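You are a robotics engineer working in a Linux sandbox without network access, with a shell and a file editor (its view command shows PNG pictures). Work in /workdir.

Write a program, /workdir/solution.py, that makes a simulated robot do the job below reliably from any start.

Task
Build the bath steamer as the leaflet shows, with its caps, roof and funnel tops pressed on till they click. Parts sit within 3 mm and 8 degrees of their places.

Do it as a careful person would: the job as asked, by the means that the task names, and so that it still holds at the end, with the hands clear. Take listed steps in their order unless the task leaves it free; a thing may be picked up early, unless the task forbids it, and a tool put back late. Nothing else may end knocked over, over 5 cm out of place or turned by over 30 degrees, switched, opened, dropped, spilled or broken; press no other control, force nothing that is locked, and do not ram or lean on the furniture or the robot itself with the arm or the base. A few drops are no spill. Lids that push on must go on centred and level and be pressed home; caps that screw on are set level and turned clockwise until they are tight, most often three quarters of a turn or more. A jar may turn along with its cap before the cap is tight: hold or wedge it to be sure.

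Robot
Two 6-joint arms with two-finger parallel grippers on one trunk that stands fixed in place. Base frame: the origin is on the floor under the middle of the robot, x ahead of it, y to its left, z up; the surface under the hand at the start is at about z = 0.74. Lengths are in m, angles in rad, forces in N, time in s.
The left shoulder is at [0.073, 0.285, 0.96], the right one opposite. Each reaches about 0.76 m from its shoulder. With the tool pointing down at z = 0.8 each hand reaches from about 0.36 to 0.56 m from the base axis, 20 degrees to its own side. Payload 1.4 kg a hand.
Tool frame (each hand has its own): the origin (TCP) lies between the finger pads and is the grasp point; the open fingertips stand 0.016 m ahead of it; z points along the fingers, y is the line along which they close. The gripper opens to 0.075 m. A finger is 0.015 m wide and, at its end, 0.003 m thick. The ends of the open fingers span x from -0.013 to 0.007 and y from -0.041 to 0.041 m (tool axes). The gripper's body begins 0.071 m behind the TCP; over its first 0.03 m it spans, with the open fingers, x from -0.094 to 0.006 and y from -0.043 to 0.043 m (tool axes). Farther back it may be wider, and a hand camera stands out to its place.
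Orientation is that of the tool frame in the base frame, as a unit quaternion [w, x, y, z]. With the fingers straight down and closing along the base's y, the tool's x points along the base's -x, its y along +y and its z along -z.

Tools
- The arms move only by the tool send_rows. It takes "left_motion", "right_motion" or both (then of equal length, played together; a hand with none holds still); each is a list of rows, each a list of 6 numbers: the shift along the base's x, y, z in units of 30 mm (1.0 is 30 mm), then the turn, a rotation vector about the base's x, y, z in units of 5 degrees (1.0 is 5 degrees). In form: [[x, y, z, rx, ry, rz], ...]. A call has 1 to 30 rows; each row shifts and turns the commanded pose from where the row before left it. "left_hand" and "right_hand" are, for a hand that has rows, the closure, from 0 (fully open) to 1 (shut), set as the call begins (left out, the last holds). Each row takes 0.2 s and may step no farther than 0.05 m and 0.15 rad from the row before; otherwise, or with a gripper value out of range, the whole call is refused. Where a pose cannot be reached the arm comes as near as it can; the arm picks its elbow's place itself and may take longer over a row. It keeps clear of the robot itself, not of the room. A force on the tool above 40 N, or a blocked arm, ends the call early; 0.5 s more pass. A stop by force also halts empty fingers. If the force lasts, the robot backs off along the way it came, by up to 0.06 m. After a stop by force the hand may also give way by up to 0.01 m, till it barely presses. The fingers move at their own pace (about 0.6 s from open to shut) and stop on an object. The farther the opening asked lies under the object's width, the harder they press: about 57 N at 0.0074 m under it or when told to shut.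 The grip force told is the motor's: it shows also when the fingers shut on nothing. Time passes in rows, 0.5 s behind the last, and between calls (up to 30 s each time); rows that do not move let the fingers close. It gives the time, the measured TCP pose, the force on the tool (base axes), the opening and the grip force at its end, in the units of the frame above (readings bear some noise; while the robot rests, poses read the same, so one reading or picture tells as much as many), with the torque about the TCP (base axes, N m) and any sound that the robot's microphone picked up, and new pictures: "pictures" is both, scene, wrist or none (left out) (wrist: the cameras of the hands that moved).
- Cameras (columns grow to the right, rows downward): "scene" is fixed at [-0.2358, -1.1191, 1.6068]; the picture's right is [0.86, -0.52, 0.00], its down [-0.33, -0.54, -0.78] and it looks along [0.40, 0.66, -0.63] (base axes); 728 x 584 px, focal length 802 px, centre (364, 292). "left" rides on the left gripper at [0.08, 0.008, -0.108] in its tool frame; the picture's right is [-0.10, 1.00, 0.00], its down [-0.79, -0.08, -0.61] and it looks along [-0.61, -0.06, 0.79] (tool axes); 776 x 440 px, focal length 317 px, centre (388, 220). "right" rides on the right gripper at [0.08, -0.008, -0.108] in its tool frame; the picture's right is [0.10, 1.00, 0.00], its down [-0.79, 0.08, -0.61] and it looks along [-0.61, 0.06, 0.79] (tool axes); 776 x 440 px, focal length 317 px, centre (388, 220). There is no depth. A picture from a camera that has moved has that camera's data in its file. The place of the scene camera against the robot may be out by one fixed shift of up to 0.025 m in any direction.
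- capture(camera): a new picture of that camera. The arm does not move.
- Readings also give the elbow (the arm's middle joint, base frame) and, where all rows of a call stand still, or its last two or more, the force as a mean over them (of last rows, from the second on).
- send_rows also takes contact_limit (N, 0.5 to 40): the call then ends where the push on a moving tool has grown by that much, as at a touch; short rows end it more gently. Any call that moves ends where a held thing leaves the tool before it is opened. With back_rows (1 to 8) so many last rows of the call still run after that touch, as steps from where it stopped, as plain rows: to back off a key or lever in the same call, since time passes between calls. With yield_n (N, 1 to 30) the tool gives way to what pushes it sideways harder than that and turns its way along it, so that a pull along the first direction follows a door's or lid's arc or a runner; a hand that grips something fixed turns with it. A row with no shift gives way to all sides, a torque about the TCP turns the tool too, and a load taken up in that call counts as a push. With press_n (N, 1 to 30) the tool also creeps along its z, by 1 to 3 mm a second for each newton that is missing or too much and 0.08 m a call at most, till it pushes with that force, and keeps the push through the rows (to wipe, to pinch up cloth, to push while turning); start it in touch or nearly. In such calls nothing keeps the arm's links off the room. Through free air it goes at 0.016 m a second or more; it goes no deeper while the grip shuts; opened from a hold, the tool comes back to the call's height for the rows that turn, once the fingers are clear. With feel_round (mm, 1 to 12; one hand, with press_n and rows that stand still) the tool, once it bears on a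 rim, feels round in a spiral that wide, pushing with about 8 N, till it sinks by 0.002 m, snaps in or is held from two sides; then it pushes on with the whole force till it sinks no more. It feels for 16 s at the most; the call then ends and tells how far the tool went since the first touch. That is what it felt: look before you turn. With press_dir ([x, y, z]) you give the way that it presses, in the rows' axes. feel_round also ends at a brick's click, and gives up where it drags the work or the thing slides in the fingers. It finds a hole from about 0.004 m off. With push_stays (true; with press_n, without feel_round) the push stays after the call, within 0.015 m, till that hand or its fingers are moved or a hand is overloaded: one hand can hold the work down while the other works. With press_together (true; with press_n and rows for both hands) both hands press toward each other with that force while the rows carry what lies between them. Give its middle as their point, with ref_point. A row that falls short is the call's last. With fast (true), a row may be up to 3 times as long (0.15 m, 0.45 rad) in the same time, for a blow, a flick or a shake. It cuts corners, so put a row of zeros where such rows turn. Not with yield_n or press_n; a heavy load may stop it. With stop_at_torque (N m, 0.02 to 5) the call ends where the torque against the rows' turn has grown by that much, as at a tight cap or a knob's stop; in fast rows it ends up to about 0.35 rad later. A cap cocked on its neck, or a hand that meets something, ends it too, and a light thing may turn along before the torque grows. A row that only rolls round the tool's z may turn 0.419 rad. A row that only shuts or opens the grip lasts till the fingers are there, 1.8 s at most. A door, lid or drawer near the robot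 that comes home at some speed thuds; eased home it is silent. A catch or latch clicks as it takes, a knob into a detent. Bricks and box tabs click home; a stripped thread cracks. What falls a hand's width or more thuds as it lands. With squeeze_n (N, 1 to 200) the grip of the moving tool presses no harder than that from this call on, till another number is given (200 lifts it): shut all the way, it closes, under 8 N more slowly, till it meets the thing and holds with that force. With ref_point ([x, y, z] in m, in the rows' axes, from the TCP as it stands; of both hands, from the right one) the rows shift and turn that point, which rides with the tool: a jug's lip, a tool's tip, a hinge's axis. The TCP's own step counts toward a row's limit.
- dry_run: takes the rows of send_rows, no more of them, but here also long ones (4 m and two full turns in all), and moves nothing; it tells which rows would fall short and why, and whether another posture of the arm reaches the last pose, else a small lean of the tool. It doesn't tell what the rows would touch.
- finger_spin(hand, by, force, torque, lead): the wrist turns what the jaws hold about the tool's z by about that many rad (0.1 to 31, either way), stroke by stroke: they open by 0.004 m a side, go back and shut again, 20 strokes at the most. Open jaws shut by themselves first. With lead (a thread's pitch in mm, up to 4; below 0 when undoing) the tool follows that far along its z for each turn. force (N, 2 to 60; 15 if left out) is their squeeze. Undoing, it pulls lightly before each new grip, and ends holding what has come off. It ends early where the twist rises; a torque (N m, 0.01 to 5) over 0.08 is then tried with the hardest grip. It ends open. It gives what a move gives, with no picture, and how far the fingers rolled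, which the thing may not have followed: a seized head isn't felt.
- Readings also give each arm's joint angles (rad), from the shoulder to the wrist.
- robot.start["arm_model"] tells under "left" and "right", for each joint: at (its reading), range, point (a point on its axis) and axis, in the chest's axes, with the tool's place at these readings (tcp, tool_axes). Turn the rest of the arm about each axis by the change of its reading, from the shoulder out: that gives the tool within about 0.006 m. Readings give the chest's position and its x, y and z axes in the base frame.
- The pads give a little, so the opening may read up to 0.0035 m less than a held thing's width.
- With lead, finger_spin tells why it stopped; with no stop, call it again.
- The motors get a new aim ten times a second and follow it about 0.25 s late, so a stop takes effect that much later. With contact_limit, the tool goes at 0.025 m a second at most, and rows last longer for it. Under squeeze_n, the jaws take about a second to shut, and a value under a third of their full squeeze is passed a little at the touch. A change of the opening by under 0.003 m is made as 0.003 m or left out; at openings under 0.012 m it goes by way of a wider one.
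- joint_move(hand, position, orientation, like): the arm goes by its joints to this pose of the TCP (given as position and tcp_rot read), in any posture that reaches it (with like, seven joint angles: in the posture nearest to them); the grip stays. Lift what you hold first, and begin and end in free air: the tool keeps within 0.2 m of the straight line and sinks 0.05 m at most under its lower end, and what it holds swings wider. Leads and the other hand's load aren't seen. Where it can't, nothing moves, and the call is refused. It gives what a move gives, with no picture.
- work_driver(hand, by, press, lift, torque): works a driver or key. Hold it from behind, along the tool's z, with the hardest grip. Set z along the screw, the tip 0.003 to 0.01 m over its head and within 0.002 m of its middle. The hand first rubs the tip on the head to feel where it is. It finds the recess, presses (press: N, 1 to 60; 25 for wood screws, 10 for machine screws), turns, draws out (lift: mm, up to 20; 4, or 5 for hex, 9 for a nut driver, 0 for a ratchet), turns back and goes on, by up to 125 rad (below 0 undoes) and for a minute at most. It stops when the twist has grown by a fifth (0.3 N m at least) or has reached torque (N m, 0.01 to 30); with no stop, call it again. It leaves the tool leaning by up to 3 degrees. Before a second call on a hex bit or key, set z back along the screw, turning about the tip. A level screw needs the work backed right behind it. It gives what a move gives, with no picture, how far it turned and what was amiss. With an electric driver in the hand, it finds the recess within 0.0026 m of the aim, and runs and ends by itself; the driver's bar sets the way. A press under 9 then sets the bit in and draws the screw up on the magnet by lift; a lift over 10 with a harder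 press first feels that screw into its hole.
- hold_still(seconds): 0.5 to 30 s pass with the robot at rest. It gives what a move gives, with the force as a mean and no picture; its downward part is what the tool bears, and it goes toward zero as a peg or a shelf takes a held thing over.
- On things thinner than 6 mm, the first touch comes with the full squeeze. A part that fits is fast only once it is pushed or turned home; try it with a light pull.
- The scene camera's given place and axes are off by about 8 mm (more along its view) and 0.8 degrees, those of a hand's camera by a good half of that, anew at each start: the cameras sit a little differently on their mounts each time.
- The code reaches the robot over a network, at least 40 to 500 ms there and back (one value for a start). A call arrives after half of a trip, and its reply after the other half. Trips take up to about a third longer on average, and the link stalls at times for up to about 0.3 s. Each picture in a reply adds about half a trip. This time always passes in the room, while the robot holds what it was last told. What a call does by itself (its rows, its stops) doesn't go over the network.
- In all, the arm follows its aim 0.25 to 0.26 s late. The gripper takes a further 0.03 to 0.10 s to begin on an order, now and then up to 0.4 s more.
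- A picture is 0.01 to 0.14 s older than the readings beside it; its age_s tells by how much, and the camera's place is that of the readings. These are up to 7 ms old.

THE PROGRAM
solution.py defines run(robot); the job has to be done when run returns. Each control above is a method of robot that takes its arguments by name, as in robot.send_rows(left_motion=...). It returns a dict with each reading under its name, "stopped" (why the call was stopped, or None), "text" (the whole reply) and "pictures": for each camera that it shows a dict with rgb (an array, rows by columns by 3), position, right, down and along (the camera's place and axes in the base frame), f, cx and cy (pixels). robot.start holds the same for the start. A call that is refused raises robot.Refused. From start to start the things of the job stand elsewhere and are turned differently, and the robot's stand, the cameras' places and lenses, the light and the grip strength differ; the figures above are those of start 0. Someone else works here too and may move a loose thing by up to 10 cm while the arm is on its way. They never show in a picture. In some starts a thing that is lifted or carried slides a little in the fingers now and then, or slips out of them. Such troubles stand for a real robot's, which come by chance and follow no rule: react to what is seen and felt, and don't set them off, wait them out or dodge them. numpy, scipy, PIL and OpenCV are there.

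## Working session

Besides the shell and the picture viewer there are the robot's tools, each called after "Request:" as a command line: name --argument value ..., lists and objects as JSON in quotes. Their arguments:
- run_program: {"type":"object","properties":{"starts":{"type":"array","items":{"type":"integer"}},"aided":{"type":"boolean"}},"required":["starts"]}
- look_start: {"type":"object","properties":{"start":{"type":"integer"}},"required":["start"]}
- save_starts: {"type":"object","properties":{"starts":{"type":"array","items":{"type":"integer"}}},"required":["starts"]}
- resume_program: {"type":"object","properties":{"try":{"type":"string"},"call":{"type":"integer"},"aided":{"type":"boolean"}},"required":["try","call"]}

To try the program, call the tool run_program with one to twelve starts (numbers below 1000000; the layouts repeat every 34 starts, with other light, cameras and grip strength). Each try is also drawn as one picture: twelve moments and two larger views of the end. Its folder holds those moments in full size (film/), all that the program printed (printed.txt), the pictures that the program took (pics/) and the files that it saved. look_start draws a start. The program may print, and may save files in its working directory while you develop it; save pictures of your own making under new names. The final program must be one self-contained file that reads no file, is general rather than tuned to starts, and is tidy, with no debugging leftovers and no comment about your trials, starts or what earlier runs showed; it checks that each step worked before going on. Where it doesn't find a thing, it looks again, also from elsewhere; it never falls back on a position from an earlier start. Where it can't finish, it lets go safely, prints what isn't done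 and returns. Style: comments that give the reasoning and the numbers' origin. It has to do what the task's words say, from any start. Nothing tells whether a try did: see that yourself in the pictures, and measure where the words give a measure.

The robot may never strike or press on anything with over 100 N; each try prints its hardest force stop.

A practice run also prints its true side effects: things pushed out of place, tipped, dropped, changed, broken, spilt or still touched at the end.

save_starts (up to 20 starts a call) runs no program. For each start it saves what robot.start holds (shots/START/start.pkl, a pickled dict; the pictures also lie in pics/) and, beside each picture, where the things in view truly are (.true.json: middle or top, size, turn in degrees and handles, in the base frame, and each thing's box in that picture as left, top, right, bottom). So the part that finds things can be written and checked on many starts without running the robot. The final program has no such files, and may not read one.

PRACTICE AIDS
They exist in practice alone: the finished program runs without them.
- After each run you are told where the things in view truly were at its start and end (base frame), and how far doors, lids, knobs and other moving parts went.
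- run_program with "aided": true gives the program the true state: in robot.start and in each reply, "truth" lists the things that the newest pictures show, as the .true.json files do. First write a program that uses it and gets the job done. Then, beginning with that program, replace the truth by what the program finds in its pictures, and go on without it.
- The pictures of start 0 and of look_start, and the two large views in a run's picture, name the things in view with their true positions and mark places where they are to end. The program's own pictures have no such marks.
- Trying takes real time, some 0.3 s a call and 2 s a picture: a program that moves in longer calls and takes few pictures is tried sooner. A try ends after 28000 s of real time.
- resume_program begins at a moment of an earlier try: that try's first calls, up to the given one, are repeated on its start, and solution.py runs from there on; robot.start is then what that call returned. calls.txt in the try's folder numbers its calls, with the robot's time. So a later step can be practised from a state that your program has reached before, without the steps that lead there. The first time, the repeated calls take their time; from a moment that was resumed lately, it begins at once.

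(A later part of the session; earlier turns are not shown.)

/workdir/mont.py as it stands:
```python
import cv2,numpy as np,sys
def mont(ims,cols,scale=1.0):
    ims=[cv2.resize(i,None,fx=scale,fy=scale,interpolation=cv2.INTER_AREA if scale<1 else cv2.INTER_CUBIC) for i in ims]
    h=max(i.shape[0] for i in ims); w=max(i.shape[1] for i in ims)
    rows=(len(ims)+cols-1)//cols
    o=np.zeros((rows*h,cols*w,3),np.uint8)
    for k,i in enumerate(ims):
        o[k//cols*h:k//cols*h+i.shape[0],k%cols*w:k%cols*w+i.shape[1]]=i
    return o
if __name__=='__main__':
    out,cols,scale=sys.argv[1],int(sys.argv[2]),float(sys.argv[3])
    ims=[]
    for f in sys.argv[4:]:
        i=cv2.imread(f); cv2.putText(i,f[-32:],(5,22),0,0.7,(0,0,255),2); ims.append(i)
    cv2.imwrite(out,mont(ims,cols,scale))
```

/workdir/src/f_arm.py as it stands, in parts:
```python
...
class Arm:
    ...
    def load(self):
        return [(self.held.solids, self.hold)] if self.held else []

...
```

```bash
cd /workdir && sed -n 92,135p runs/048_start443/calls.txt | awk '{printf "%s:%s ", $1,$2} END{print ""}'; P=runs/048_start443/pics; python3 mont.py /tmp/m2.jpg 3 0.66 $P/11[5-8]_left.png $P/12[0-3]_left.png $P/13[12]_left.png $P/14[25]_left.png $P/15[346]_left.png; python3 - <<'E'
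import json,glob
for f in sorted(glob.glob('/workdir/runs/048_start443/pics/1[1-6]*_left.json')):
    d=json.load(open(f)); print(f[-14:], {k:d[k] for k in d if k in ('position','clock','time')})
E
```

```text
92:252.7 93:255.3 94:256.8 95:261.6 96:266.8 97:269.4 98:270.9 99:272.4 100:273.4 101:274.4 102:275.2 103:277.0 104:278.3 105:283.9 106:287.6 107:289.3 108:290.2 109:291.1 110:292.0 111:292.9 112:293.8 113:294.7 114:296.9 115:298.6 116:307.1 117:312.0 118:313.4 119:314.3 120:315.2 121:316.1 122:317.0 123:317.9 124:319.2 125:320.9 126:323.8 127:326.2 128:327.8 129:328.9 130:329.8 131:330.7 132:332.5 133:333.8 134:341.0 135:342.1 
/115_left.json {'position': [0.2713, 0.0862, 0.9208]}
/116_left.json {'position': [0.3444, 0.3007, 0.9197]}
/117_left.json {'position': [0.345, 0.3011, 0.8718]}
/118_left.json {'position': [0.345, 0.3011, 0.8718]}
/120_left.json {'position': [0.3452, 0.3008, 0.9015]}
/121_left.json {'position': [0.3528, 0.3526, 0.9213]}
/122_left.json {'position': [0.3524, 0.3537, 0.8715]}
/123_left.json {'position': [0.3523, 0.3537, 0.8715]}
/131_left.json {'position': [0.3499, 0.1015, 1.0174]}
/132_left.json {'position': [0.4081, 0.0987, 0.9983]}
/142_left.json {'position': [0.4055, 0.0938, 0.9979]}
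/145_left.json {'position': [0.3501, 0.1454, 0.8472]}
/153_left.json {'position': [0.3549, 0.143, 0.8561]}
/154_left.json {'position': [0.32, 0.1004, 0.9189]}
/156_left.json {'position': [0.3193, 0.0999, 0.8724]}
/165_left.json {'position': [0.3502, 0.1359, 1.0304]}
/166_left.json {'position': [0.4099, 0.1305, 1.0104]}
```

View /tmp/m2.jpg

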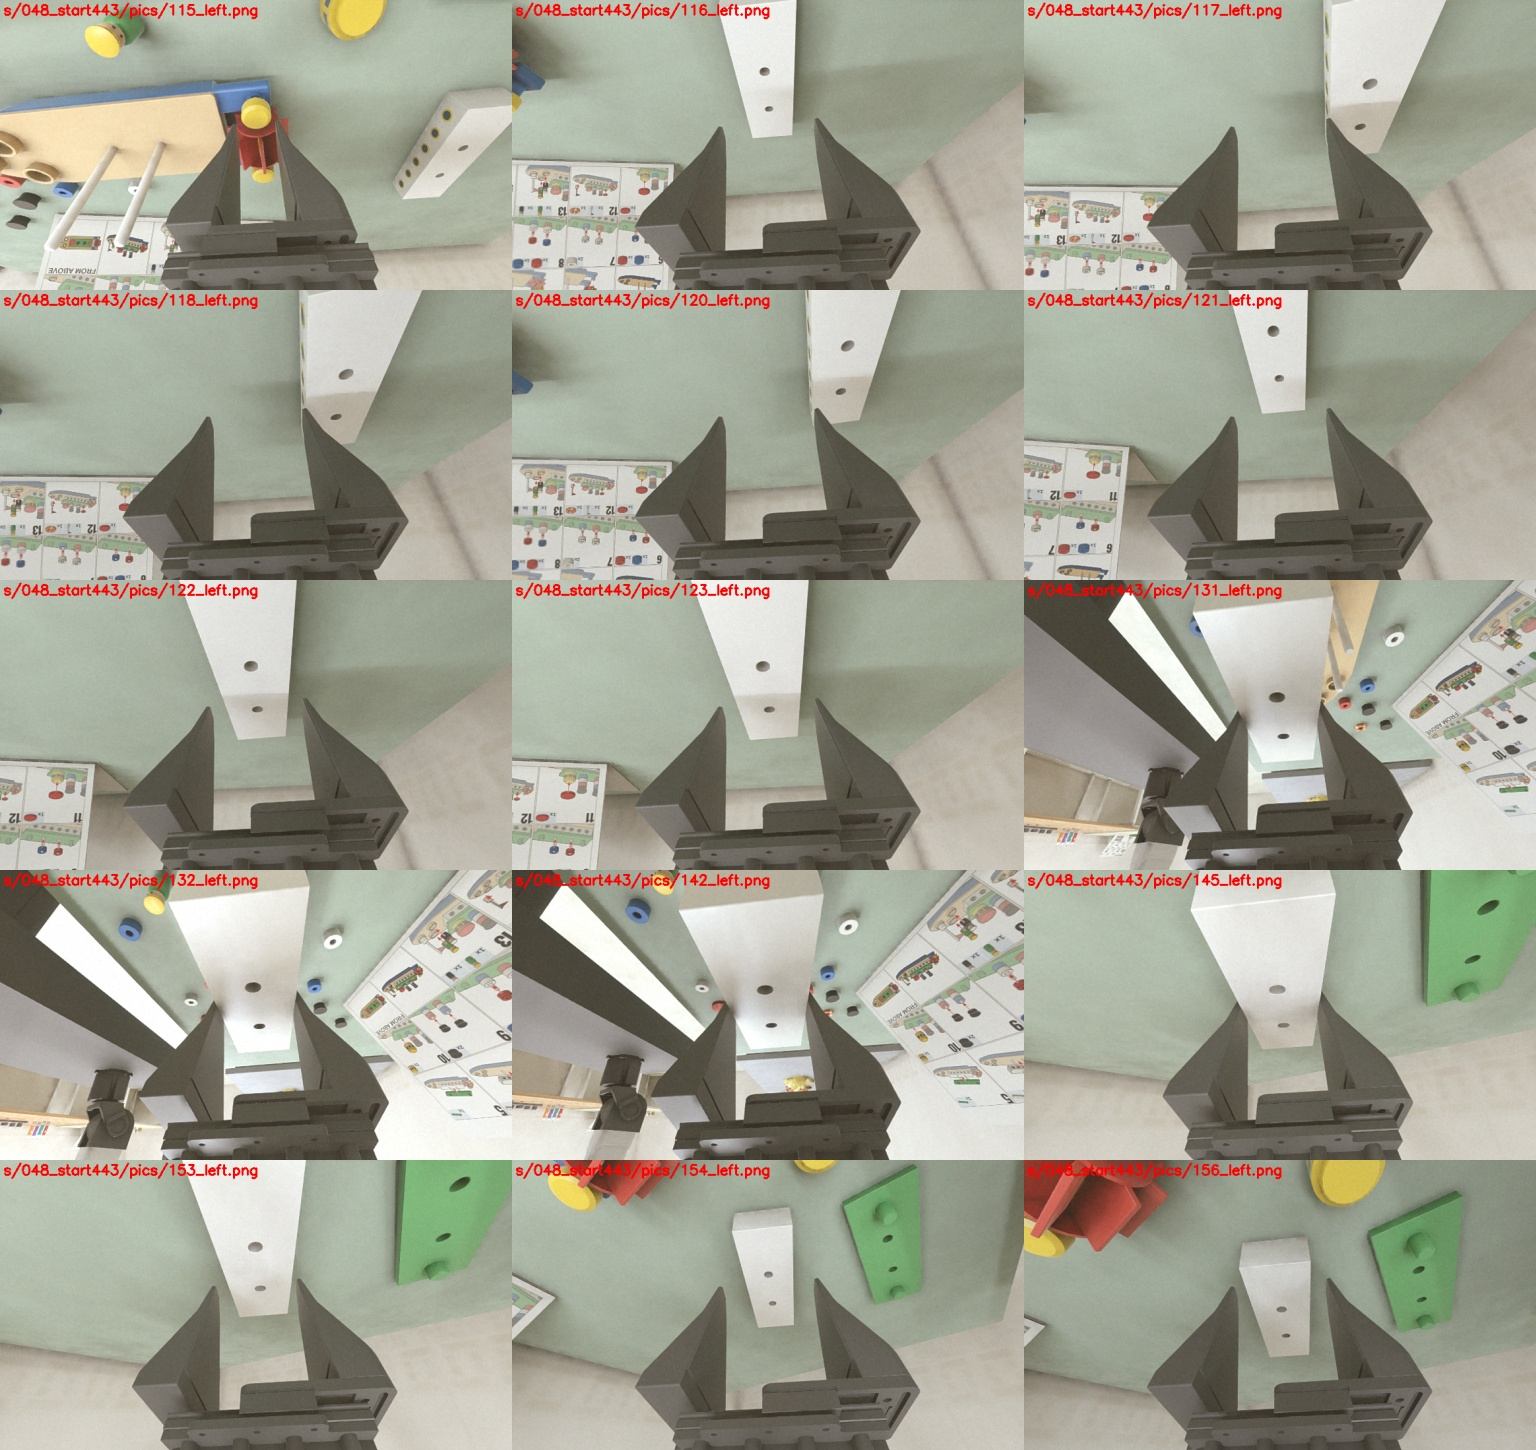

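Request:
run_program --starts '[444,445,446,447,448,449,450,451,452,453]'

```text
start 444: the program ran to its end; ended at 1267 s after 583 calls; force stops 0; side effects: none; picture: runs/049_start444/film.png
truly, at the start (base frame, m): steamer hull middle [0.4, -0.128, 0.806], turned 91.0 degrees; paddle wheel middle [0.507, -0.171, 0.766], turned 167.0 degrees; saloon middle [0.522, 0.121, 0.755], turned 178.0 degrees; upper deck middle [0.31, 0.158, 0.753], turned 54.0 degrees; wheelhouse middle [0.502, -0.061, 0.757], turned -24.0 degrees; lifebuoy middle [0.335, -0.406, 0.745], turned 67.0 degrees; red funnel ring middle [0.422, -0.579, 0.748], turned 134.0 degrees; blue funnel ring middle [0.569, -0.356, 0.748], turned 164.0 degrees; white funnel ring middle [0.292, -0.303, 0.748], turned -8.0 degrees; white funnel ring middle [0.596, -0.282, 0.748], turned 42.0 degrees; blue funnel ring middle [0.268, -0.541, 0.748], turned -75.0 degrees; red funnel ring middle [0.675, -0.51, 0.748], turned -176.0 degrees; toy captain middle [0.517, -0.302, 0.763], turned 101.0 degrees; toy sailor middle [0.426, -0.372, 0.763], turned -80.0 degrees; mast middle [0.263, -0.142, 0.788], turned -65.0 degrees; bearing cap middle [0.469, 0.222, 0.746], turned -140.0 degrees
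truly, at the end (base frame, m): steamer hull middle [0.401, -0.126, 0.806], turned 91.0 degrees; paddle wheel middle [0.403, -0.277, 0.78], turned 90.0 degrees; saloon middle [0.402, -0.155, 0.791], turned 91.0 degrees; upper deck middle [0.402, -0.151, 0.819], turned 91.0 degrees; wheelhouse middle [0.401, -0.088, 0.832], turned 139.0 degrees; lifebuoy middle [0.404, -0.218, 0.82], turned -27.0 degrees; red funnel ring middle [0.402, -0.18, 0.823], turned -41.0 degrees; blue funnel ring middle [0.402, -0.179, 0.855], turned -169.0 degrees; white funnel ring middle [0.402, -0.179, 0.839], turned -147.0 degrees; white funnel ring middle [0.401, -0.13, 0.839], turned 74.0 degrees; blue funnel ring middle [0.401, -0.13, 0.823], turned 96.0 degrees; red funnel ring middle [0.401, -0.13, 0.855], turned -144.0 degrees; toy captain middle [0.422, -0.034, 0.799], turned 17.0 degrees; toy sailor middle [0.377, -0.035, 0.799], turned -171.0 degrees; mast middle [0.399, -0.003, 0.824], turned 90.0 degrees; bearing cap middle [0.366, -0.278, 0.792], turned -3.0 degrees
Setback: the wheel slipped out of the fingers.

start 445: the program ran to its end; ended at 1180 s after 571 calls; force stops 0; side effects: none; picture: runs/049_start445/film.png
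truly, at the start (base frame, m): steamer hull middle [0.512, -0.226, 0.806], turned -91.0 degrees; paddle wheel middle [0.508, 0.043, 0.766], turned -158.0 degrees; saloon middle [0.651, 0.09, 0.755], turned 179.0 degrees; upper deck middle [0.374, 0.149, 0.753], turned -120.0 degrees; wheelhouse middle [0.306, -0.075, 0.757], turned -37.0 degrees; lifebuoy middle [0.316, -0.291, 0.745], turned -64.0 degrees; red funnel ring middle [0.548, -0.557, 0.748], turned -85.0 degrees; blue funnel ring middle [0.481, -0.462, 0.748], turned -18.0 degrees; white funnel ring middle [0.488, -0.624, 0.748], turned -141.0 degrees; white funnel ring middle [0.325, -0.638, 0.748], turned -68.0 degrees; blue funnel ring middle [0.406, -0.198, 0.748], turned -56.0 degrees; red funnel ring middle [0.417, -0.635, 0.748], turned 174.0 degrees; toy captain middle [0.416, -0.443, 0.763], turned 21.0 degrees; toy sailor middle [0.346, -0.537, 0.763], turned -169.0 degrees; mast middle [0.368, -0.262, 0.788], turned -77.0 degrees; bearing cap middle [0.383, -0.074, 0.746], turned 180.0 degrees
truly, at the end (base frame, m): steamer hull middle [0.508, -0.224, 0.806], turned -94.0 degrees; paddle wheel middle [0.518, -0.074, 0.78], turned -94.0 degrees; saloon middle [0.51, -0.195, 0.791], turned -94.0 degrees; upper deck middle [0.509, -0.199, 0.819], turned -93.0 degrees; wheelhouse middle [0.506, -0.262, 0.832], turned 132.0 degrees; lifebuoy middle [0.514, -0.132, 0.82], turned -18.0 degrees; red funnel ring middle [0.507, -0.221, 0.855], turned -14.0 degrees; blue funnel ring middle [0.508, -0.22, 0.823], turned 70.0 degrees; white funnel ring middle [0.508, -0.221, 0.839], turned -91.0 degrees; white funnel ring middle [0.511, -0.171, 0.839], turned -69.0 degrees; blue funnel ring middle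 [0.511, -0.171, 0.855], turned -7.0 degrees; red funnel ring middle [0.511, -0.17, 0.823], turned -24.0 degrees; toy captain middle [0.478, -0.314, 0.799], turned -35.0 degrees; toy sailor middle [0.524, -0.318, 0.799], turned -12.0 degrees; mast middle [0.5, -0.347, 0.824], turned -94.0 degrees; bearing cap middle [0.556, -0.076, 0.792], turned -176.0 degrees

start 446: the program ran to its end; ended at 1055 s after 555 calls; force stops 0; side effects: none; picture: runs/049_start446/film.png
truly, at the start (base frame, m): steamer hull middle [0.403, -0.058, 0.806], turned -90.0 degrees; paddle wheel middle [0.415, 0.198, 0.766], turned -12.0 degrees; saloon middle [0.545, 0.038, 0.755], turned 56.0 degrees; upper deck middle [0.309, 0.243, 0.753], turned -105.0 degrees; wheelhouse middle [0.241, -0.166, 0.757], turned -178.0 degrees; lifebuoy middle [0.313, -0.172, 0.745], turned 154.0 degrees; red funnel ring middle [0.595, -0.381, 0.748], turned 147.0 degrees; blue funnel ring middle [0.312, -0.265, 0.748], turned -8.0 degrees; white funnel ring middle [0.289, -0.095, 0.748], turned -49.0 degrees; white funnel ring middle [0.409, -0.322, 0.748], turned -26.0 degrees; blue funnel ring middle [0.305, -0.431, 0.748], turned 105.0 degrees; red funnel ring middle [0.234, -0.348, 0.748], turned 0.0 degrees; toy captain middle [0.506, -0.252, 0.763], turned -168.0 degrees; toy sailor middle [0.244, -0.228, 0.763], turned 48.0 degrees; mast middle [0.229, -0.398, 0.788], turned -151.0 degrees; bearing cap middle [0.531, 0.167, 0.746], turned -100.0 degrees
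truly, at the end (base frame, m): steamer hull middle [0.404, -0.058, 0.806], turned -90.0 degrees; paddle wheel middle [0.404, 0.093, 0.78], turned -90.0 degrees; saloon middle [0.403, -0.03, 0.791], turned 90.0 degrees; upper deck middle [0.404, -0.034, 0.819], turned -90.0 degrees; wheelhouse middle [0.405, -0.098, 0.832], turned -150.0 degrees; lifebuoy middle [0.405, 0.033, 0.82], turned -180.0 degrees; red funnel ring middle [0.404, -0.055, 0.855], turned 180.0 degrees; blue funnel ring middle [0.404, -0.006, 0.855], turned -37.0 degrees; white funnel ring middle [0.404, -0.055, 0.839], turned 52.0 degrees; white funnel ring middle [0.404, -0.005, 0.839], turned 133.0 degrees; blue funnel ring middle [0.403, -0.056, 0.823], turned -83.0 degrees; red funnel ring middle [0.404, -0.005, 0.823], turned 82.0 degrees; toy captain middle [0.38, -0.15, 0.799], turned -118.0 degrees; toy sailor middle [0.426, -0.151, 0.799], turned 123.0 degrees; mast middle [0.403, -0.181, 0.824], turned -89.0 degrees; bearing cap middle [0.366, 0.093, 0.792], turned -4.0 degrees

start 447: the program ran to its end; ended at 1288 s after 629 calls; force stops 0; side effects: none; picture: runs/049_start447/film.png
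truly, at the start (base frame, m): steamer hull middle [0.473, -0.176, 0.806], turned 163.0 degrees; paddle wheel middle [0.424, 0.216, 0.766], turned -37.0 degrees; saloon middle [0.654, 0.167, 0.755], turned -107.0 degrees; upper deck middle [0.381, 0.043, 0.753], turned -69.0 degrees; wheelhouse middle [0.259, -0.172, 0.757], turned 102.0 degrees; lifebuoy middle [0.269, -0.428, 0.745], turned -9.0 degrees; red funnel ring middle [0.525, -0.411, 0.748], turned 89.0 degrees; blue funnel ring middle [0.536, -0.691, 0.748], turned 133.0 degrees; white funnel ring middle [0.315, -0.633, 0.748], turned 57.0 degrees; white funnel ring middle [0.629, -0.305, 0.748], turned 121.0 degrees; blue funnel ring middle [0.45, -0.443, 0.748], turned -3.0 degrees; red funnel ring middle [0.379, -0.68, 0.748], turned 125.0 degrees; toy captain middle [0.582, -0.528, 0.763], turned 168.0 degrees; toy sailor middle [0.269, -0.017, 0.763], turned 156.0 degrees; mast middle [0.47, -0.403, 0.788], turned 175.0 degrees; bearing cap middle [0.554, -0.043, 0.746], turned -3.0 degrees
truly, at the end (base frame, m): steamer hull middle [0.445, -0.184, 0.806], turned 151.0 degrees; paddle wheel middle [0.576, -0.258, 0.78], turned -29.0 degrees; saloon middle [0.47, -0.198, 0.791], turned 151.0 degrees; upper deck middle [0.467, -0.196, 0.819], turned 150.0 degrees; wheelhouse middle [0.412, -0.166, 0.832], turned -38.0 degrees; lifebuoy middle [0.525, -0.23, 0.82], turned -66.0 degrees; red funnel ring middle [0.448, -0.186, 0.855], turned -168.0 degrees; blue funnel ring middle [0.492, -0.21, 0.855], turned 146.0 degrees; white funnel ring middle [0.492, -0.21, 0.839], turned 3.0 degrees; white funnel ring middle [0.448, -0.186, 0.839], turned 145.0 degrees; blue funnel ring middle [0.448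, -0.185, 0.823], turned 111.0 degrees; red funnel ring middle [0.492, -0.21, 0.823], turned -99.0 degrees; toy captain middle [0.377, -0.119, 0.799], turned 158.0 degrees; toy sailor middle [0.354, -0.158, 0.799], turned -40.0 degrees; mast middle [0.339, -0.123, 0.824], turned 151.0 degrees; bearing cap middle [0.595, -0.225, 0.792], turned 14.0 degrees

start 448: the program ran to its end; ended at 1120 s after 534 calls; force stops 0; side effects: none; picture: runs/049_start448/film.png
truly, at the start (base frame, m): steamer hull middle [0.478, -0.057, 0.806], turned -87.0 degrees; paddle wheel middle [0.571, 0.211, 0.766], turned -124.0 degrees; saloon middle [0.6, 0.361, 0.755], turned -179.0 degrees; upper deck middle [0.363, 0.347, 0.753], turned -69.0 degrees; wheelhouse middle [0.37, 0.124, 0.757], turned -117.0 degrees; lifebuoy middle [0.641, 0.064, 0.745], turned -20.0 degrees; red funnel ring middle [0.623, -0.023, 0.748], turned 41.0 degrees; blue funnel ring middle [0.584, -0.333, 0.748], turned -95.0 degrees; white funnel ring middle [0.507, -0.377, 0.748], turned 24.0 degrees; white funnel ring middle [0.329, -0.379, 0.748], turned 96.0 degrees; blue funnel ring middle [0.666, -0.17, 0.748], turned 174.0 degrees; red funnel ring middle [0.555, -0.489, 0.748], turned 34.0 degrees; toy captain middle [0.342, -0.019, 0.763], turned 103.0 degrees; toy sailor middle [0.376, -0.413, 0.763], turned -121.0 degrees; mast middle [0.586, -0.118, 0.788], turned -175.0 degrees; bearing cap middle [0.346, 0.021, 0.746], turned 178.0 degrees
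truly, at the end (base frame, m): steamer hull middle [0.483, -0.056, 0.806], turned -87.0 degrees; paddle wheel middle [0.475, 0.094, 0.78], turned 93.0 degrees; saloon middle [0.482, -0.028, 0.791], turned 92.0 degrees; upper deck middle [0.482, -0.031, 0.819], turned -87.0 degrees; wheelhouse middle [0.484, -0.095, 0.832], turned -80.0 degrees; lifebuoy middle [0.479, 0.036, 0.82], turned -74.0 degrees; red funnel ring middle [0.483, -0.052, 0.855], turned 50.0 degrees; blue funnel ring middle [0.483, -0.053, 0.823], turned -63.0 degrees; white funnel ring middle [0.48, -0.002, 0.839], turned -158.0 degrees; white funnel ring middle [0.483, -0.052, 0.839], turned 50.0 degrees; blue funnel ring middle [0.48, -0.003, 0.855], turned -138.0 degrees; red funnel ring middle [0.48, -0.002, 0.823], turned 175.0 degrees; toy captain middle [0.464, -0.149, 0.799], turned 138.0 degrees; toy sailor middle [0.51, -0.147, 0.799], turned -107.0 degrees; mast middle [0.488, -0.179, 0.824], turned -86.0 degrees; bearing cap middle [0.438, 0.093, 0.792], turned -83.0 degrees

start 449: the program ran to its end; ended at 1037 s after 556 calls; force stops 0; side effects: none; picture: runs/049_start449/film.png
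truly, at the start (base frame, m): steamer hull middle [0.493, -0.157, 0.806], turned -92.0 degrees; paddle wheel middle [0.485, 0.069, 0.766], turned -65.0 degrees; saloon middle [0.59, 0.139, 0.755], turned -91.0 degrees; upper deck middle [0.381, 0.149, 0.753], turned -95.0 degrees; wheelhouse middle [0.312, -0.204, 0.757], turned 6.0 degrees; lifebuoy middle [0.396, -0.13, 0.745], turned 47.0 degrees; red funnel ring middle [0.335, -0.477, 0.748], turned -47.0 degrees; blue funnel ring middle [0.398, -0.206, 0.748], turned 127.0 degrees; white funnel ring middle [0.515, -0.395, 0.748], turned 53.0 degrees; white funnel ring middle [0.683, -0.145, 0.748], turned -45.0 degrees; blue funnel ring middle [0.636, -0.417, 0.748], turned 66.0 degrees; red funnel ring middle [0.336, -0.289, 0.748], turned -36.0 degrees; toy captain middle [0.588, -0.168, 0.763], turned 151.0 degrees; toy sailor middle [0.43, -0.447, 0.763], turned -16.0 degrees; mast middle [0.562, -0.596, 0.788], turned 25.0 degrees; bearing cap middle [0.65, 0.058, 0.746], turned 14.0 degrees
truly, at the end (base frame, m): steamer hull middle [0.494, -0.155, 0.806], turned -96.0 degrees; paddle wheel middle [0.509, -0.005, 0.78], turned -95.0 degrees; saloon middle [0.496, -0.128, 0.791], turned -96.0 degrees; upper deck middle [0.497, -0.13, 0.819], turned -96.0 degrees; wheelhouse middle [0.49, -0.194, 0.832], turned 44.0 degrees; lifebuoy middle [0.503, -0.064, 0.82], turned 56.0 degrees; red funnel ring middle [0.495, -0.152, 0.855], turned 119.0 degrees; blue funnel ring middle [0.494, -0.152, 0.823], turned -135.0 degrees; white funnel ring middle [0.499, -0.102, 0.839], turned 3.0 degrees; white funnel ring middle [0.495, -0.152, 0.839], turned -61.0 degrees; blue funnel ring middle [0.499, -0.102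, 0.855], turned 148.0 degrees; red funnel ring middle [0.499, -0.102, 0.823], turned 123.0 degrees; toy captain middle [0.462, -0.244, 0.799], turned 37.0 degrees; toy sailor middle [0.508, -0.25, 0.799], turned -28.0 degrees; mast middle [0.482, -0.278, 0.824], turned -95.0 degrees; funnel top middle [0.494, -0.153, 0.872], turned -113.0 degrees

start 450: the program ran to its end; ended at 1123 s after 558 calls; force stops 0; side effects: none; picture: runs/049_start450/film.png
truly, at the start (base frame, m): steamer hull middle [0.497, -0.119, 0.806], turned -83.0 degrees; paddle wheel middle [0.472, 0.109, 0.766], turned 102.0 degrees; saloon middle [0.574, 0.173, 0.755], turned -97.0 degrees; upper deck middle [0.332, 0.207, 0.753], turned 116.0 degrees; wheelhouse middle [0.384, 0.02, 0.757], turned -158.0 degrees; lifebuoy middle [0.438, -0.395, 0.745], turned 137.0 degrees; red funnel ring middle [0.651, -0.407, 0.748], turned 171.0 degrees; blue funnel ring middle [0.695, -0.094, 0.748], turned 143.0 degrees; white funnel ring middle [0.642, -0.311, 0.748], turned -6.0 degrees; white funnel ring middle [0.545, -0.398, 0.748], turned -96.0 degrees; blue funnel ring middle [0.386, -0.22, 0.748], turned -68.0 degrees; red funnel ring middle [0.59, -0.322, 0.748], turned -60.0 degrees; toy captain middle [0.395, -0.078, 0.763], turned 150.0 degrees; toy sailor middle [0.305, -0.137, 0.763], turned -33.0 degrees; mast middle [0.6, -0.466, 0.788], turned -155.0 degrees; bearing cap middle [0.392, 0.346, 0.746], turned 83.0 degrees
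truly, at the end (base frame, m): steamer hull middle [0.5, -0.122, 0.806], turned -85.0 degrees; paddle wheel middle [0.487, 0.028, 0.78], turned 95.0 degrees; saloon middle [0.498, -0.094, 0.791], turned -84.0 degrees; upper deck middle [0.498, -0.096, 0.819], turned -85.0 degrees; wheelhouse middle [0.504, -0.16, 0.832], turned -41.0 degrees; lifebuoy middle [0.493, -0.03, 0.82], turned 175.0 degrees; red funnel ring middle [0.5, -0.118, 0.855], turned -128.0 degrees; blue funnel ring middle [0.495, -0.069, 0.855], turned 119.0 degrees; white funnel ring middle [0.5, -0.118, 0.839], turned 78.0 degrees; white funnel ring middle [0.496, -0.069, 0.839], turned 22.0 degrees; blue funnel ring middle [0.5, -0.118, 0.823], turned 40.0 degrees; red funnel ring middle [0.496, -0.068, 0.823], turned -51.0 degrees; toy captain middle [0.486, -0.216, 0.799], turned 173.0 degrees; toy sailor middle [0.532, -0.211, 0.799], turned -95.0 degrees; mast middle [0.51, -0.244, 0.824], turned -83.0 degrees; bearing cap middle [0.525, 0.032, 0.792], turned 46.0 degrees
Setback: the cap isn't where it was.

start 451: the program ran to its end; ended at 1212 s after 563 calls; force stops 0; side effects: none; picture: runs/049_start451/film.png
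truly, at the start (base frame, m): steamer hull middle [0.397, -0.253, 0.806], turned -91.0 degrees; paddle wheel middle [0.296, 0.057, 0.766], turned -176.0 degrees; saloon middle [0.492, 0.062, 0.755], turned -43.0 degrees; upper deck middle [0.331, 0.244, 0.753], turned -76.0 degrees; wheelhouse middle [0.249, -0.399, 0.757], turned -35.0 degrees; lifebuoy middle [0.311, -0.205, 0.745], turned -89.0 degrees; red funnel ring middle [0.399, -0.564, 0.748], turned -178.0 degrees; blue funnel ring middle [0.317, -0.535, 0.748], turned 161.0 degrees; white funnel ring middle [0.209, -0.54, 0.748], turned -137.0 degrees; white funnel ring middle [0.405, -0.517, 0.748], turned 69.0 degrees; blue funnel ring middle [0.507, -0.196, 0.748], turned -68.0 degrees; red funnel ring middle [0.57, -0.465, 0.748], turned -118.0 degrees; toy captain middle [0.22, -0.643, 0.763], turned 83.0 degrees; toy sailor middle [0.292, -0.153, 0.763], turned 106.0 degrees; mast middle [0.323, -0.464, 0.788], turned 77.0 degrees; bearing cap middle [0.225, 0.132, 0.746], turned 45.0 degrees
truly, at the end (base frame, m): steamer hull middle [0.402, -0.253, 0.806], turned -90.0 degrees; paddle wheel middle [0.403, -0.102, 0.78], turned -90.0 degrees; saloon middle [0.402, -0.224, 0.791], turned 90.0 degrees; upper deck middle [0.402, -0.228, 0.819], turned -90.0 degrees; wheelhouse middle [0.402, -0.29, 0.832], turned 177.0 degrees; red funnel ring middle [0.402, -0.199, 0.823], turned -85.0 degrees; white funnel ring middle [0.402, -0.249, 0.839], turned 163.0 degrees; blue funnel ring middle [0.402, -0.249, 0.823], turned 43.0 degrees; red funnel ring middle [0.402, -0.249, 0.855], turned -107.0 degrees; toy captain middle [0.379, -0.345, 0.799], turned 127.0 degrees; toy sailor middle [0.424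, -0.346, 0.799], turned -165.0 degrees; mast middle [0.401, -0.376, 0.824], turned -89.0 degrees; bearing cap middle [0.365, -0.102, 0.792], turned -56.0 degrees; wheelhouse roof middle [0.402, -0.29, 0.851], turned 111.0 degrees; funnel top middle [0.402, -0.25, 0.872], turned -129.0 degrees; funnel top middle [0.402, -0.2, 0.872], turned -5.0 degrees
Setback: the right hand has come down on something.
Setback: the deck isn't where it was.

start 452: the program ran to its end; ended at 1448 s after 668 calls; force stops 0; side effects: none; picture: runs/049_start452/film.png
truly, at the start (base frame, m): steamer hull middle [0.563, -0.098, 0.806], turned 41.0 degrees; paddle wheel middle [0.481, 0.292, 0.766], turned 137.0 degrees; saloon middle [0.67, 0.223, 0.755], turned -176.0 degrees; upper deck middle [0.436, 0.166, 0.753], turned 178.0 degrees; wheelhouse middle [0.434, 0.091, 0.757], turned -143.0 degrees; lifebuoy middle [0.423, -0.283, 0.745], turned -24.0 degrees; red funnel ring middle [0.367, -0.095, 0.748], turned -71.0 degrees; blue funnel ring middle [0.647, -0.445, 0.748], turned 53.0 degrees; white funnel ring middle [0.679, -0.303, 0.748], turned -126.0 degrees; white funnel ring middle [0.352, -0.188, 0.748], turned -128.0 degrees; blue funnel ring middle [0.351, -0.267, 0.748], turned 26.0 degrees; red funnel ring middle [0.421, -0.426, 0.748], turned -29.0 degrees; toy captain middle [0.332, 0.083, 0.763], turned -21.0 degrees; toy sailor middle [0.496, -0.545, 0.763], turned 55.0 degrees; mast middle [0.389, -0.354, 0.788], turned 50.0 degrees; bearing cap middle [0.393, 0.237, 0.746], turned -162.0 degrees
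truly, at the end (base frame, m): steamer hull middle [0.451, -0.002, 0.806], turned 71.0 degrees; paddle wheel middle [0.403, -0.146, 0.78], turned -108.0 degrees; saloon middle [0.442, -0.029, 0.791], turned -109.0 degrees; upper deck middle [0.443, -0.026, 0.819], turned 72.0 degrees; wheelhouse middle [0.462, 0.034, 0.832], turned 173.0 degrees; lifebuoy middle [0.422, -0.09, 0.82], turned 8.0 degrees; red funnel ring middle [0.434, -0.053, 0.823], turned -159.0 degrees; blue funnel ring middle [0.434, -0.053, 0.855], turned 118.0 degrees; white funnel ring middle [0.45, -0.005, 0.839], turned -96.0 degrees; white funnel ring middle [0.434, -0.053, 0.839], turned 4.0 degrees; blue funnel ring middle [0.449, -0.005, 0.823], turned -1.0 degrees; red funnel ring middle [0.45, -0.005, 0.855], turned -54.0 degrees; toy captain middle [0.502, 0.078, 0.799], turned -84.0 degrees; toy sailor middle [0.459, 0.093, 0.799], turned -10.0 degrees; mast middle [0.491, 0.114, 0.824], turned 71.0 degrees; wheelhouse roof middle [0.462, 0.034, 0.851], turned -179.0 degrees
Setback: the blue ring isn't where it was.

start 453: the program ran to its end; ended at 1059 s after 505 calls; force stops 0; side effects: none; picture: runs/049_start453/film.png
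truly, at the start (base frame, m): steamer hull middle [0.403, -0.158, 0.806], turned -90.0 degrees; paddle wheel middle [0.386, 0.251, 0.766], turned 135.0 degrees; saloon middle [0.704, 0.091, 0.755], turned -153.0 degrees; upper deck middle [0.271, 0.108, 0.753], turned -79.0 degrees; wheelhouse middle [0.507, -0.294, 0.757], turned -141.0 degrees; lifebuoy middle [0.526, 0.018, 0.745], turned 109.0 degrees; red funnel ring middle [0.209, -0.089, 0.748], turned 154.0 degrees; blue funnel ring middle [0.216, -0.577, 0.748], turned 169.0 degrees; white funnel ring middle [0.553, -0.089, 0.748], turned -92.0 degrees; white funnel ring middle [0.36, -0.36, 0.748], turned -104.0 degrees; blue funnel ring middle [0.321, -0.074, 0.748], turned -90.0 degrees; red funnel ring middle [0.369, -0.438, 0.748], turned 87.0 degrees; toy captain middle [0.265, -0.133, 0.763], turned 42.0 degrees; toy sailor middle [0.539, -0.199, 0.763], turned -33.0 degrees; mast middle [0.441, -0.449, 0.788], turned 135.0 degrees; bearing cap middle [0.289, 0.248, 0.746], turned 65.0 degrees
truly, at the end (base frame, m): steamer hull middle [0.405, -0.156, 0.806], turned -89.0 degrees; paddle wheel middle [0.404, -0.005, 0.78], turned 91.0 degrees; saloon middle [0.405, -0.127, 0.791], turned -89.0 degrees; upper deck middle [0.406, -0.131, 0.819], turned -90.0 degrees; wheelhouse middle [0.406, -0.194, 0.832], turned 42.0 degrees; lifebuoy middle [0.406, -0.064, 0.82], turned -6.0 degrees; red funnel ring middle [0.406, -0.153, 0.855], turned 24.0 degrees; white funnel ring middle [0.406, -0.153, 0.839], turned -136.0 degrees; white funnel ring middle [0.405, -0.103, 0.839], turned -156.0 degrees; blue funnel ring middle [0.405, -0.103, 0.855], turned -156.0 degrees; red funnel ring middle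 [0.405, -0.103, 0.823], turned 169.0 degrees; toy captain middle [0.384, -0.249, 0.799], turned -46.0 degrees; toy sailor middle [0.43, -0.249, 0.799], turned -125.0 degrees; mast middle [0.407, -0.278, 0.824], turned -88.0 degrees; bearing cap middle [0.442, -0.005, 0.792], turned 153.0 degrees; bearing cap middle [0.366, -0.005, 0.792], turned 86.0 degrees
```

```bash
cd /workdir && md5sum solution.py final_v3.py runs/049_start453/solution.py && python3 - <<'E'
import glob,cv2,numpy as np
from mont import mont
ims=[]
for d in sorted(glob.glob('runs/049_*')):
    fs=sorted(glob.glob(d+'/pics/*_left.png')+glob.glob(d+'/pics/*_right.png'))
    def col(f):
        i=cv2.imread(f).astype(int); return (i.max(2)-i.min(2)>55).sum()
    im=cv2.resize(cv2.imread(max(fs[-3:],key=col))[::-1,::-1],None,fx=.66,fy=.66,interpolation=cv2.INTER_AREA)
    cv2.putText(im,d[-3:],(3,16),0,.6,(0,0,255),2); ims.append(im)
cv2.imwrite('/tmp/m.jpg',mont(ims,3))
E
python3 mont.py /tmp/m2.jpg 4 0.5 $(ls runs/049_start451/pics/0[0-2]*_right.png | head -16)
grep -H . runs/04[789]_*/printed.txt | cut -c1-130
grep -n "come down on something" -B14 -A3 solution.py
grep -n -E "open\(|imwrite|imread|pickle|truth|np\.load|np\.save|^import|^from" solution.py
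```

```text
e0617d92b4523c4ac822a7d58559c15e  solution.py
e0617d92b4523c4ac822a7d58559c15e  final_v3.py
e0617d92b4523c4ac822a7d58559c15e  runs/049_start453/solution.py
runs/047_start421/printed.txt:Setback: the blue ring isn't where it was.
runs/047_start423/printed.txt:Setback: the saloon isn't where it was.
runs/047_start423/printed.txt:Setback: the red ring slipped out of the fingers.
runs/047_start426/printed.txt:Setback: the mast slipped out of the fingers.
runs/047_start427/printed.txt:Setback: the saloon isn't where it was.
runs/047_start428/printed.txt:Setback: the white ring isn't where it was.
runs/047_start430/printed.txt:Setback: the wheel slipped out of the fingers.
runs/047_start430/printed.txt:Setback: the blue ring slipped out of the fingers.
runs/047_start431/printed.txt:Setback: the wheel isn't where it was.
runs/048_start437/printed.txt:Setback: the cap isn't where it was.
runs/048_start439/printed.txt:Setback: the red ring isn't where it was.
runs/048_start441/printed.txt:Setback: the cap isn't where it was.
runs/048_start443/printed.txt:Setback: the saloon isn't where it was.
runs/048_start443/printed.txt:Setback: the left arm stopped: stopped in row 6 (left hand): the force on the tool passed its limit 
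runs/049_start444/printed.txt:Setback: the wheel slipped out of the fingers.
runs/049_start450/printed.txt:Setback: the cap isn't where it was.
runs/049_start451/printed.txt:Setback: the right hand has come down on something.
runs/049_start451/printed.txt:Setback: the deck isn't where it was.
runs/049_start452/printed.txt:Setback: the blue ring isn't where it was.
1554-        self.move(tool, pace)
1555-        point = pose(self.hold[:3, 3] if self.held else HEEL)
1556-        miss, most = gap(self.tool @ point, tool @ point), np.repeat((20 * MM, 9 * DEG), 3)
1557-        self.trim = (self.trim - miss * (level, level, height, turn, turn, turn)).clip(-most, most)
1558-        return miss[:3]
1559-
1560-    def settle(self, tool, within, way=UP):
1561-        """Come down on a pose in three steps, trimming the aim. A joint that reverses sticks and then
1562-        jumps, so a miss is not steered out on the spot: the hand goes up and comes down once more."""
1563-        idle = max(self.force[2], 0)
1564-        for slack in (1, 1.5, 2, 3.5):
1565-            for height in (6, 3, 0):
1566-                miss = self.steer(shifted(tool, way * height * MM), 0.6, 0.5)
1567-                if miss[2] > 3 * MM and self.force[2] > idle + TOUCH:
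1568:                    raise Trouble(f"the {self.side} hand has come down on something")
1569-            if norm(miss[:2]) < within * slack and abs(miss[2]) < 1.3 * MM * slack:
1570-                return
1571-            if abs(self.trim[:3]).max() > 14 * MM:
11:import collections
12:import contextlib
13:import functools
14:import itertools
16:import cv2
17:import numpy as np
18:from scipy.spatial import ConvexHull
19:from scipy.spatial.transform import Rotation
667:        """How far, in rad, the tightest joint is from the end of its range, as read or in truth."""
```

View /tmp/m.jpg

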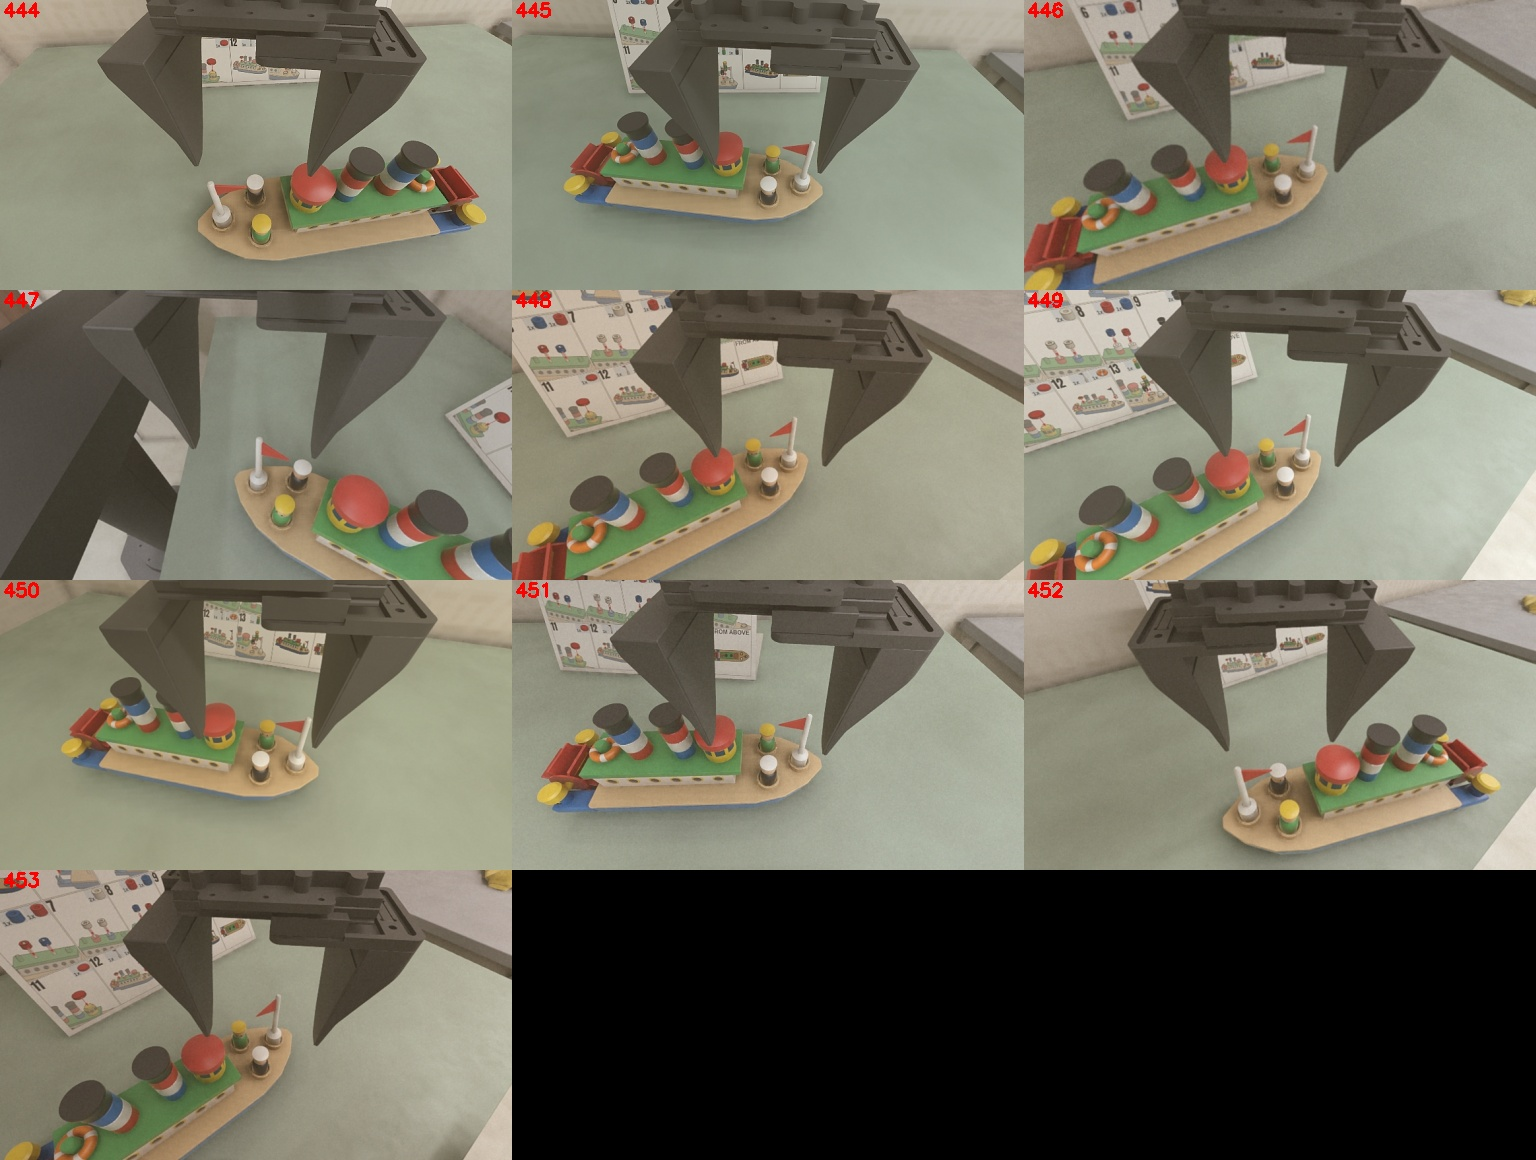

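View /tmp/m2.jpg

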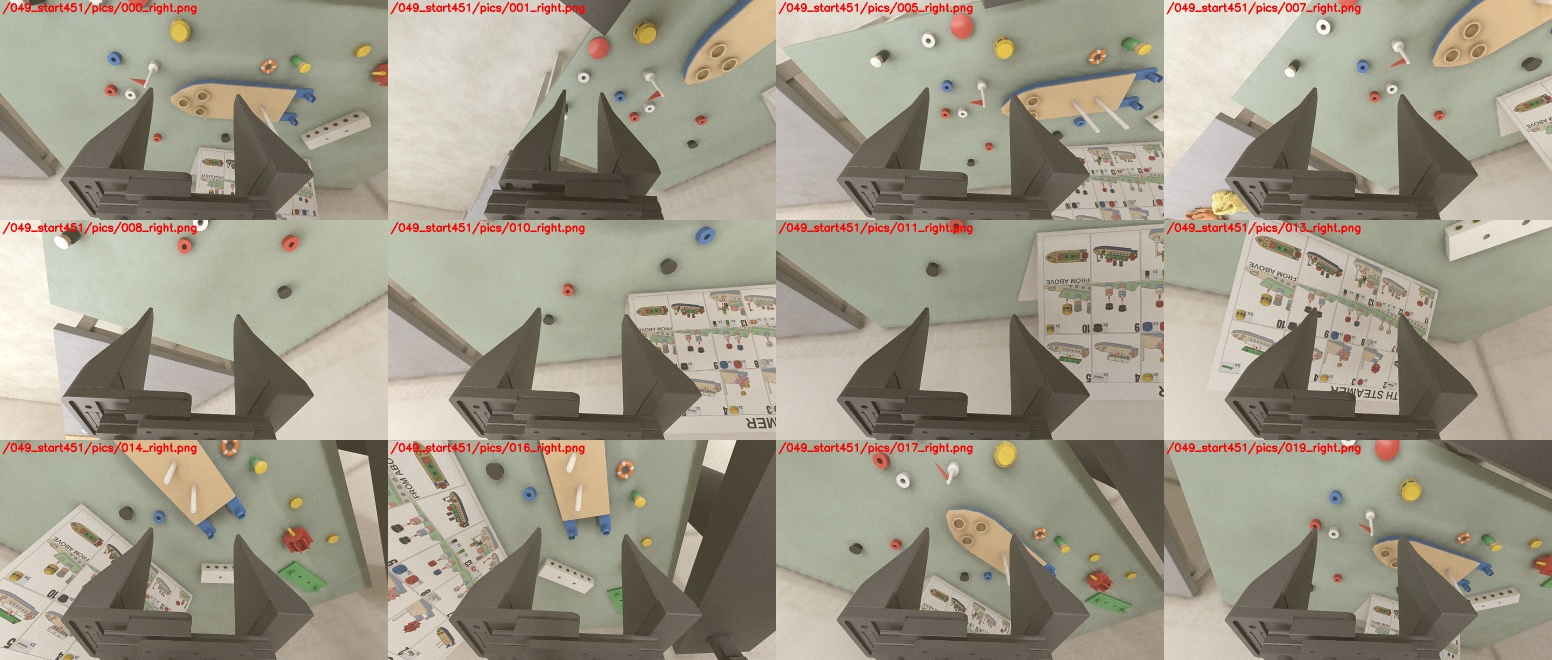

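```bash
cd /workdir && A=$(ls runs/049_start451/pics/*_right.png | sed -n 13,32p); python3 mont.py /tmp/m2.jpg 4 0.5 $A; B=$(ls runs/049_start449/pics/*.png | awk -F/ '{n=substr($NF,1,3)+0; if(n>=95&&n<=135)print}' | head -8); python3 mont.py /tmp/m3.jpg 3 0.6 $B $(ls runs/049_start449/film/* | tail -1)
```

```text
(no output)
```

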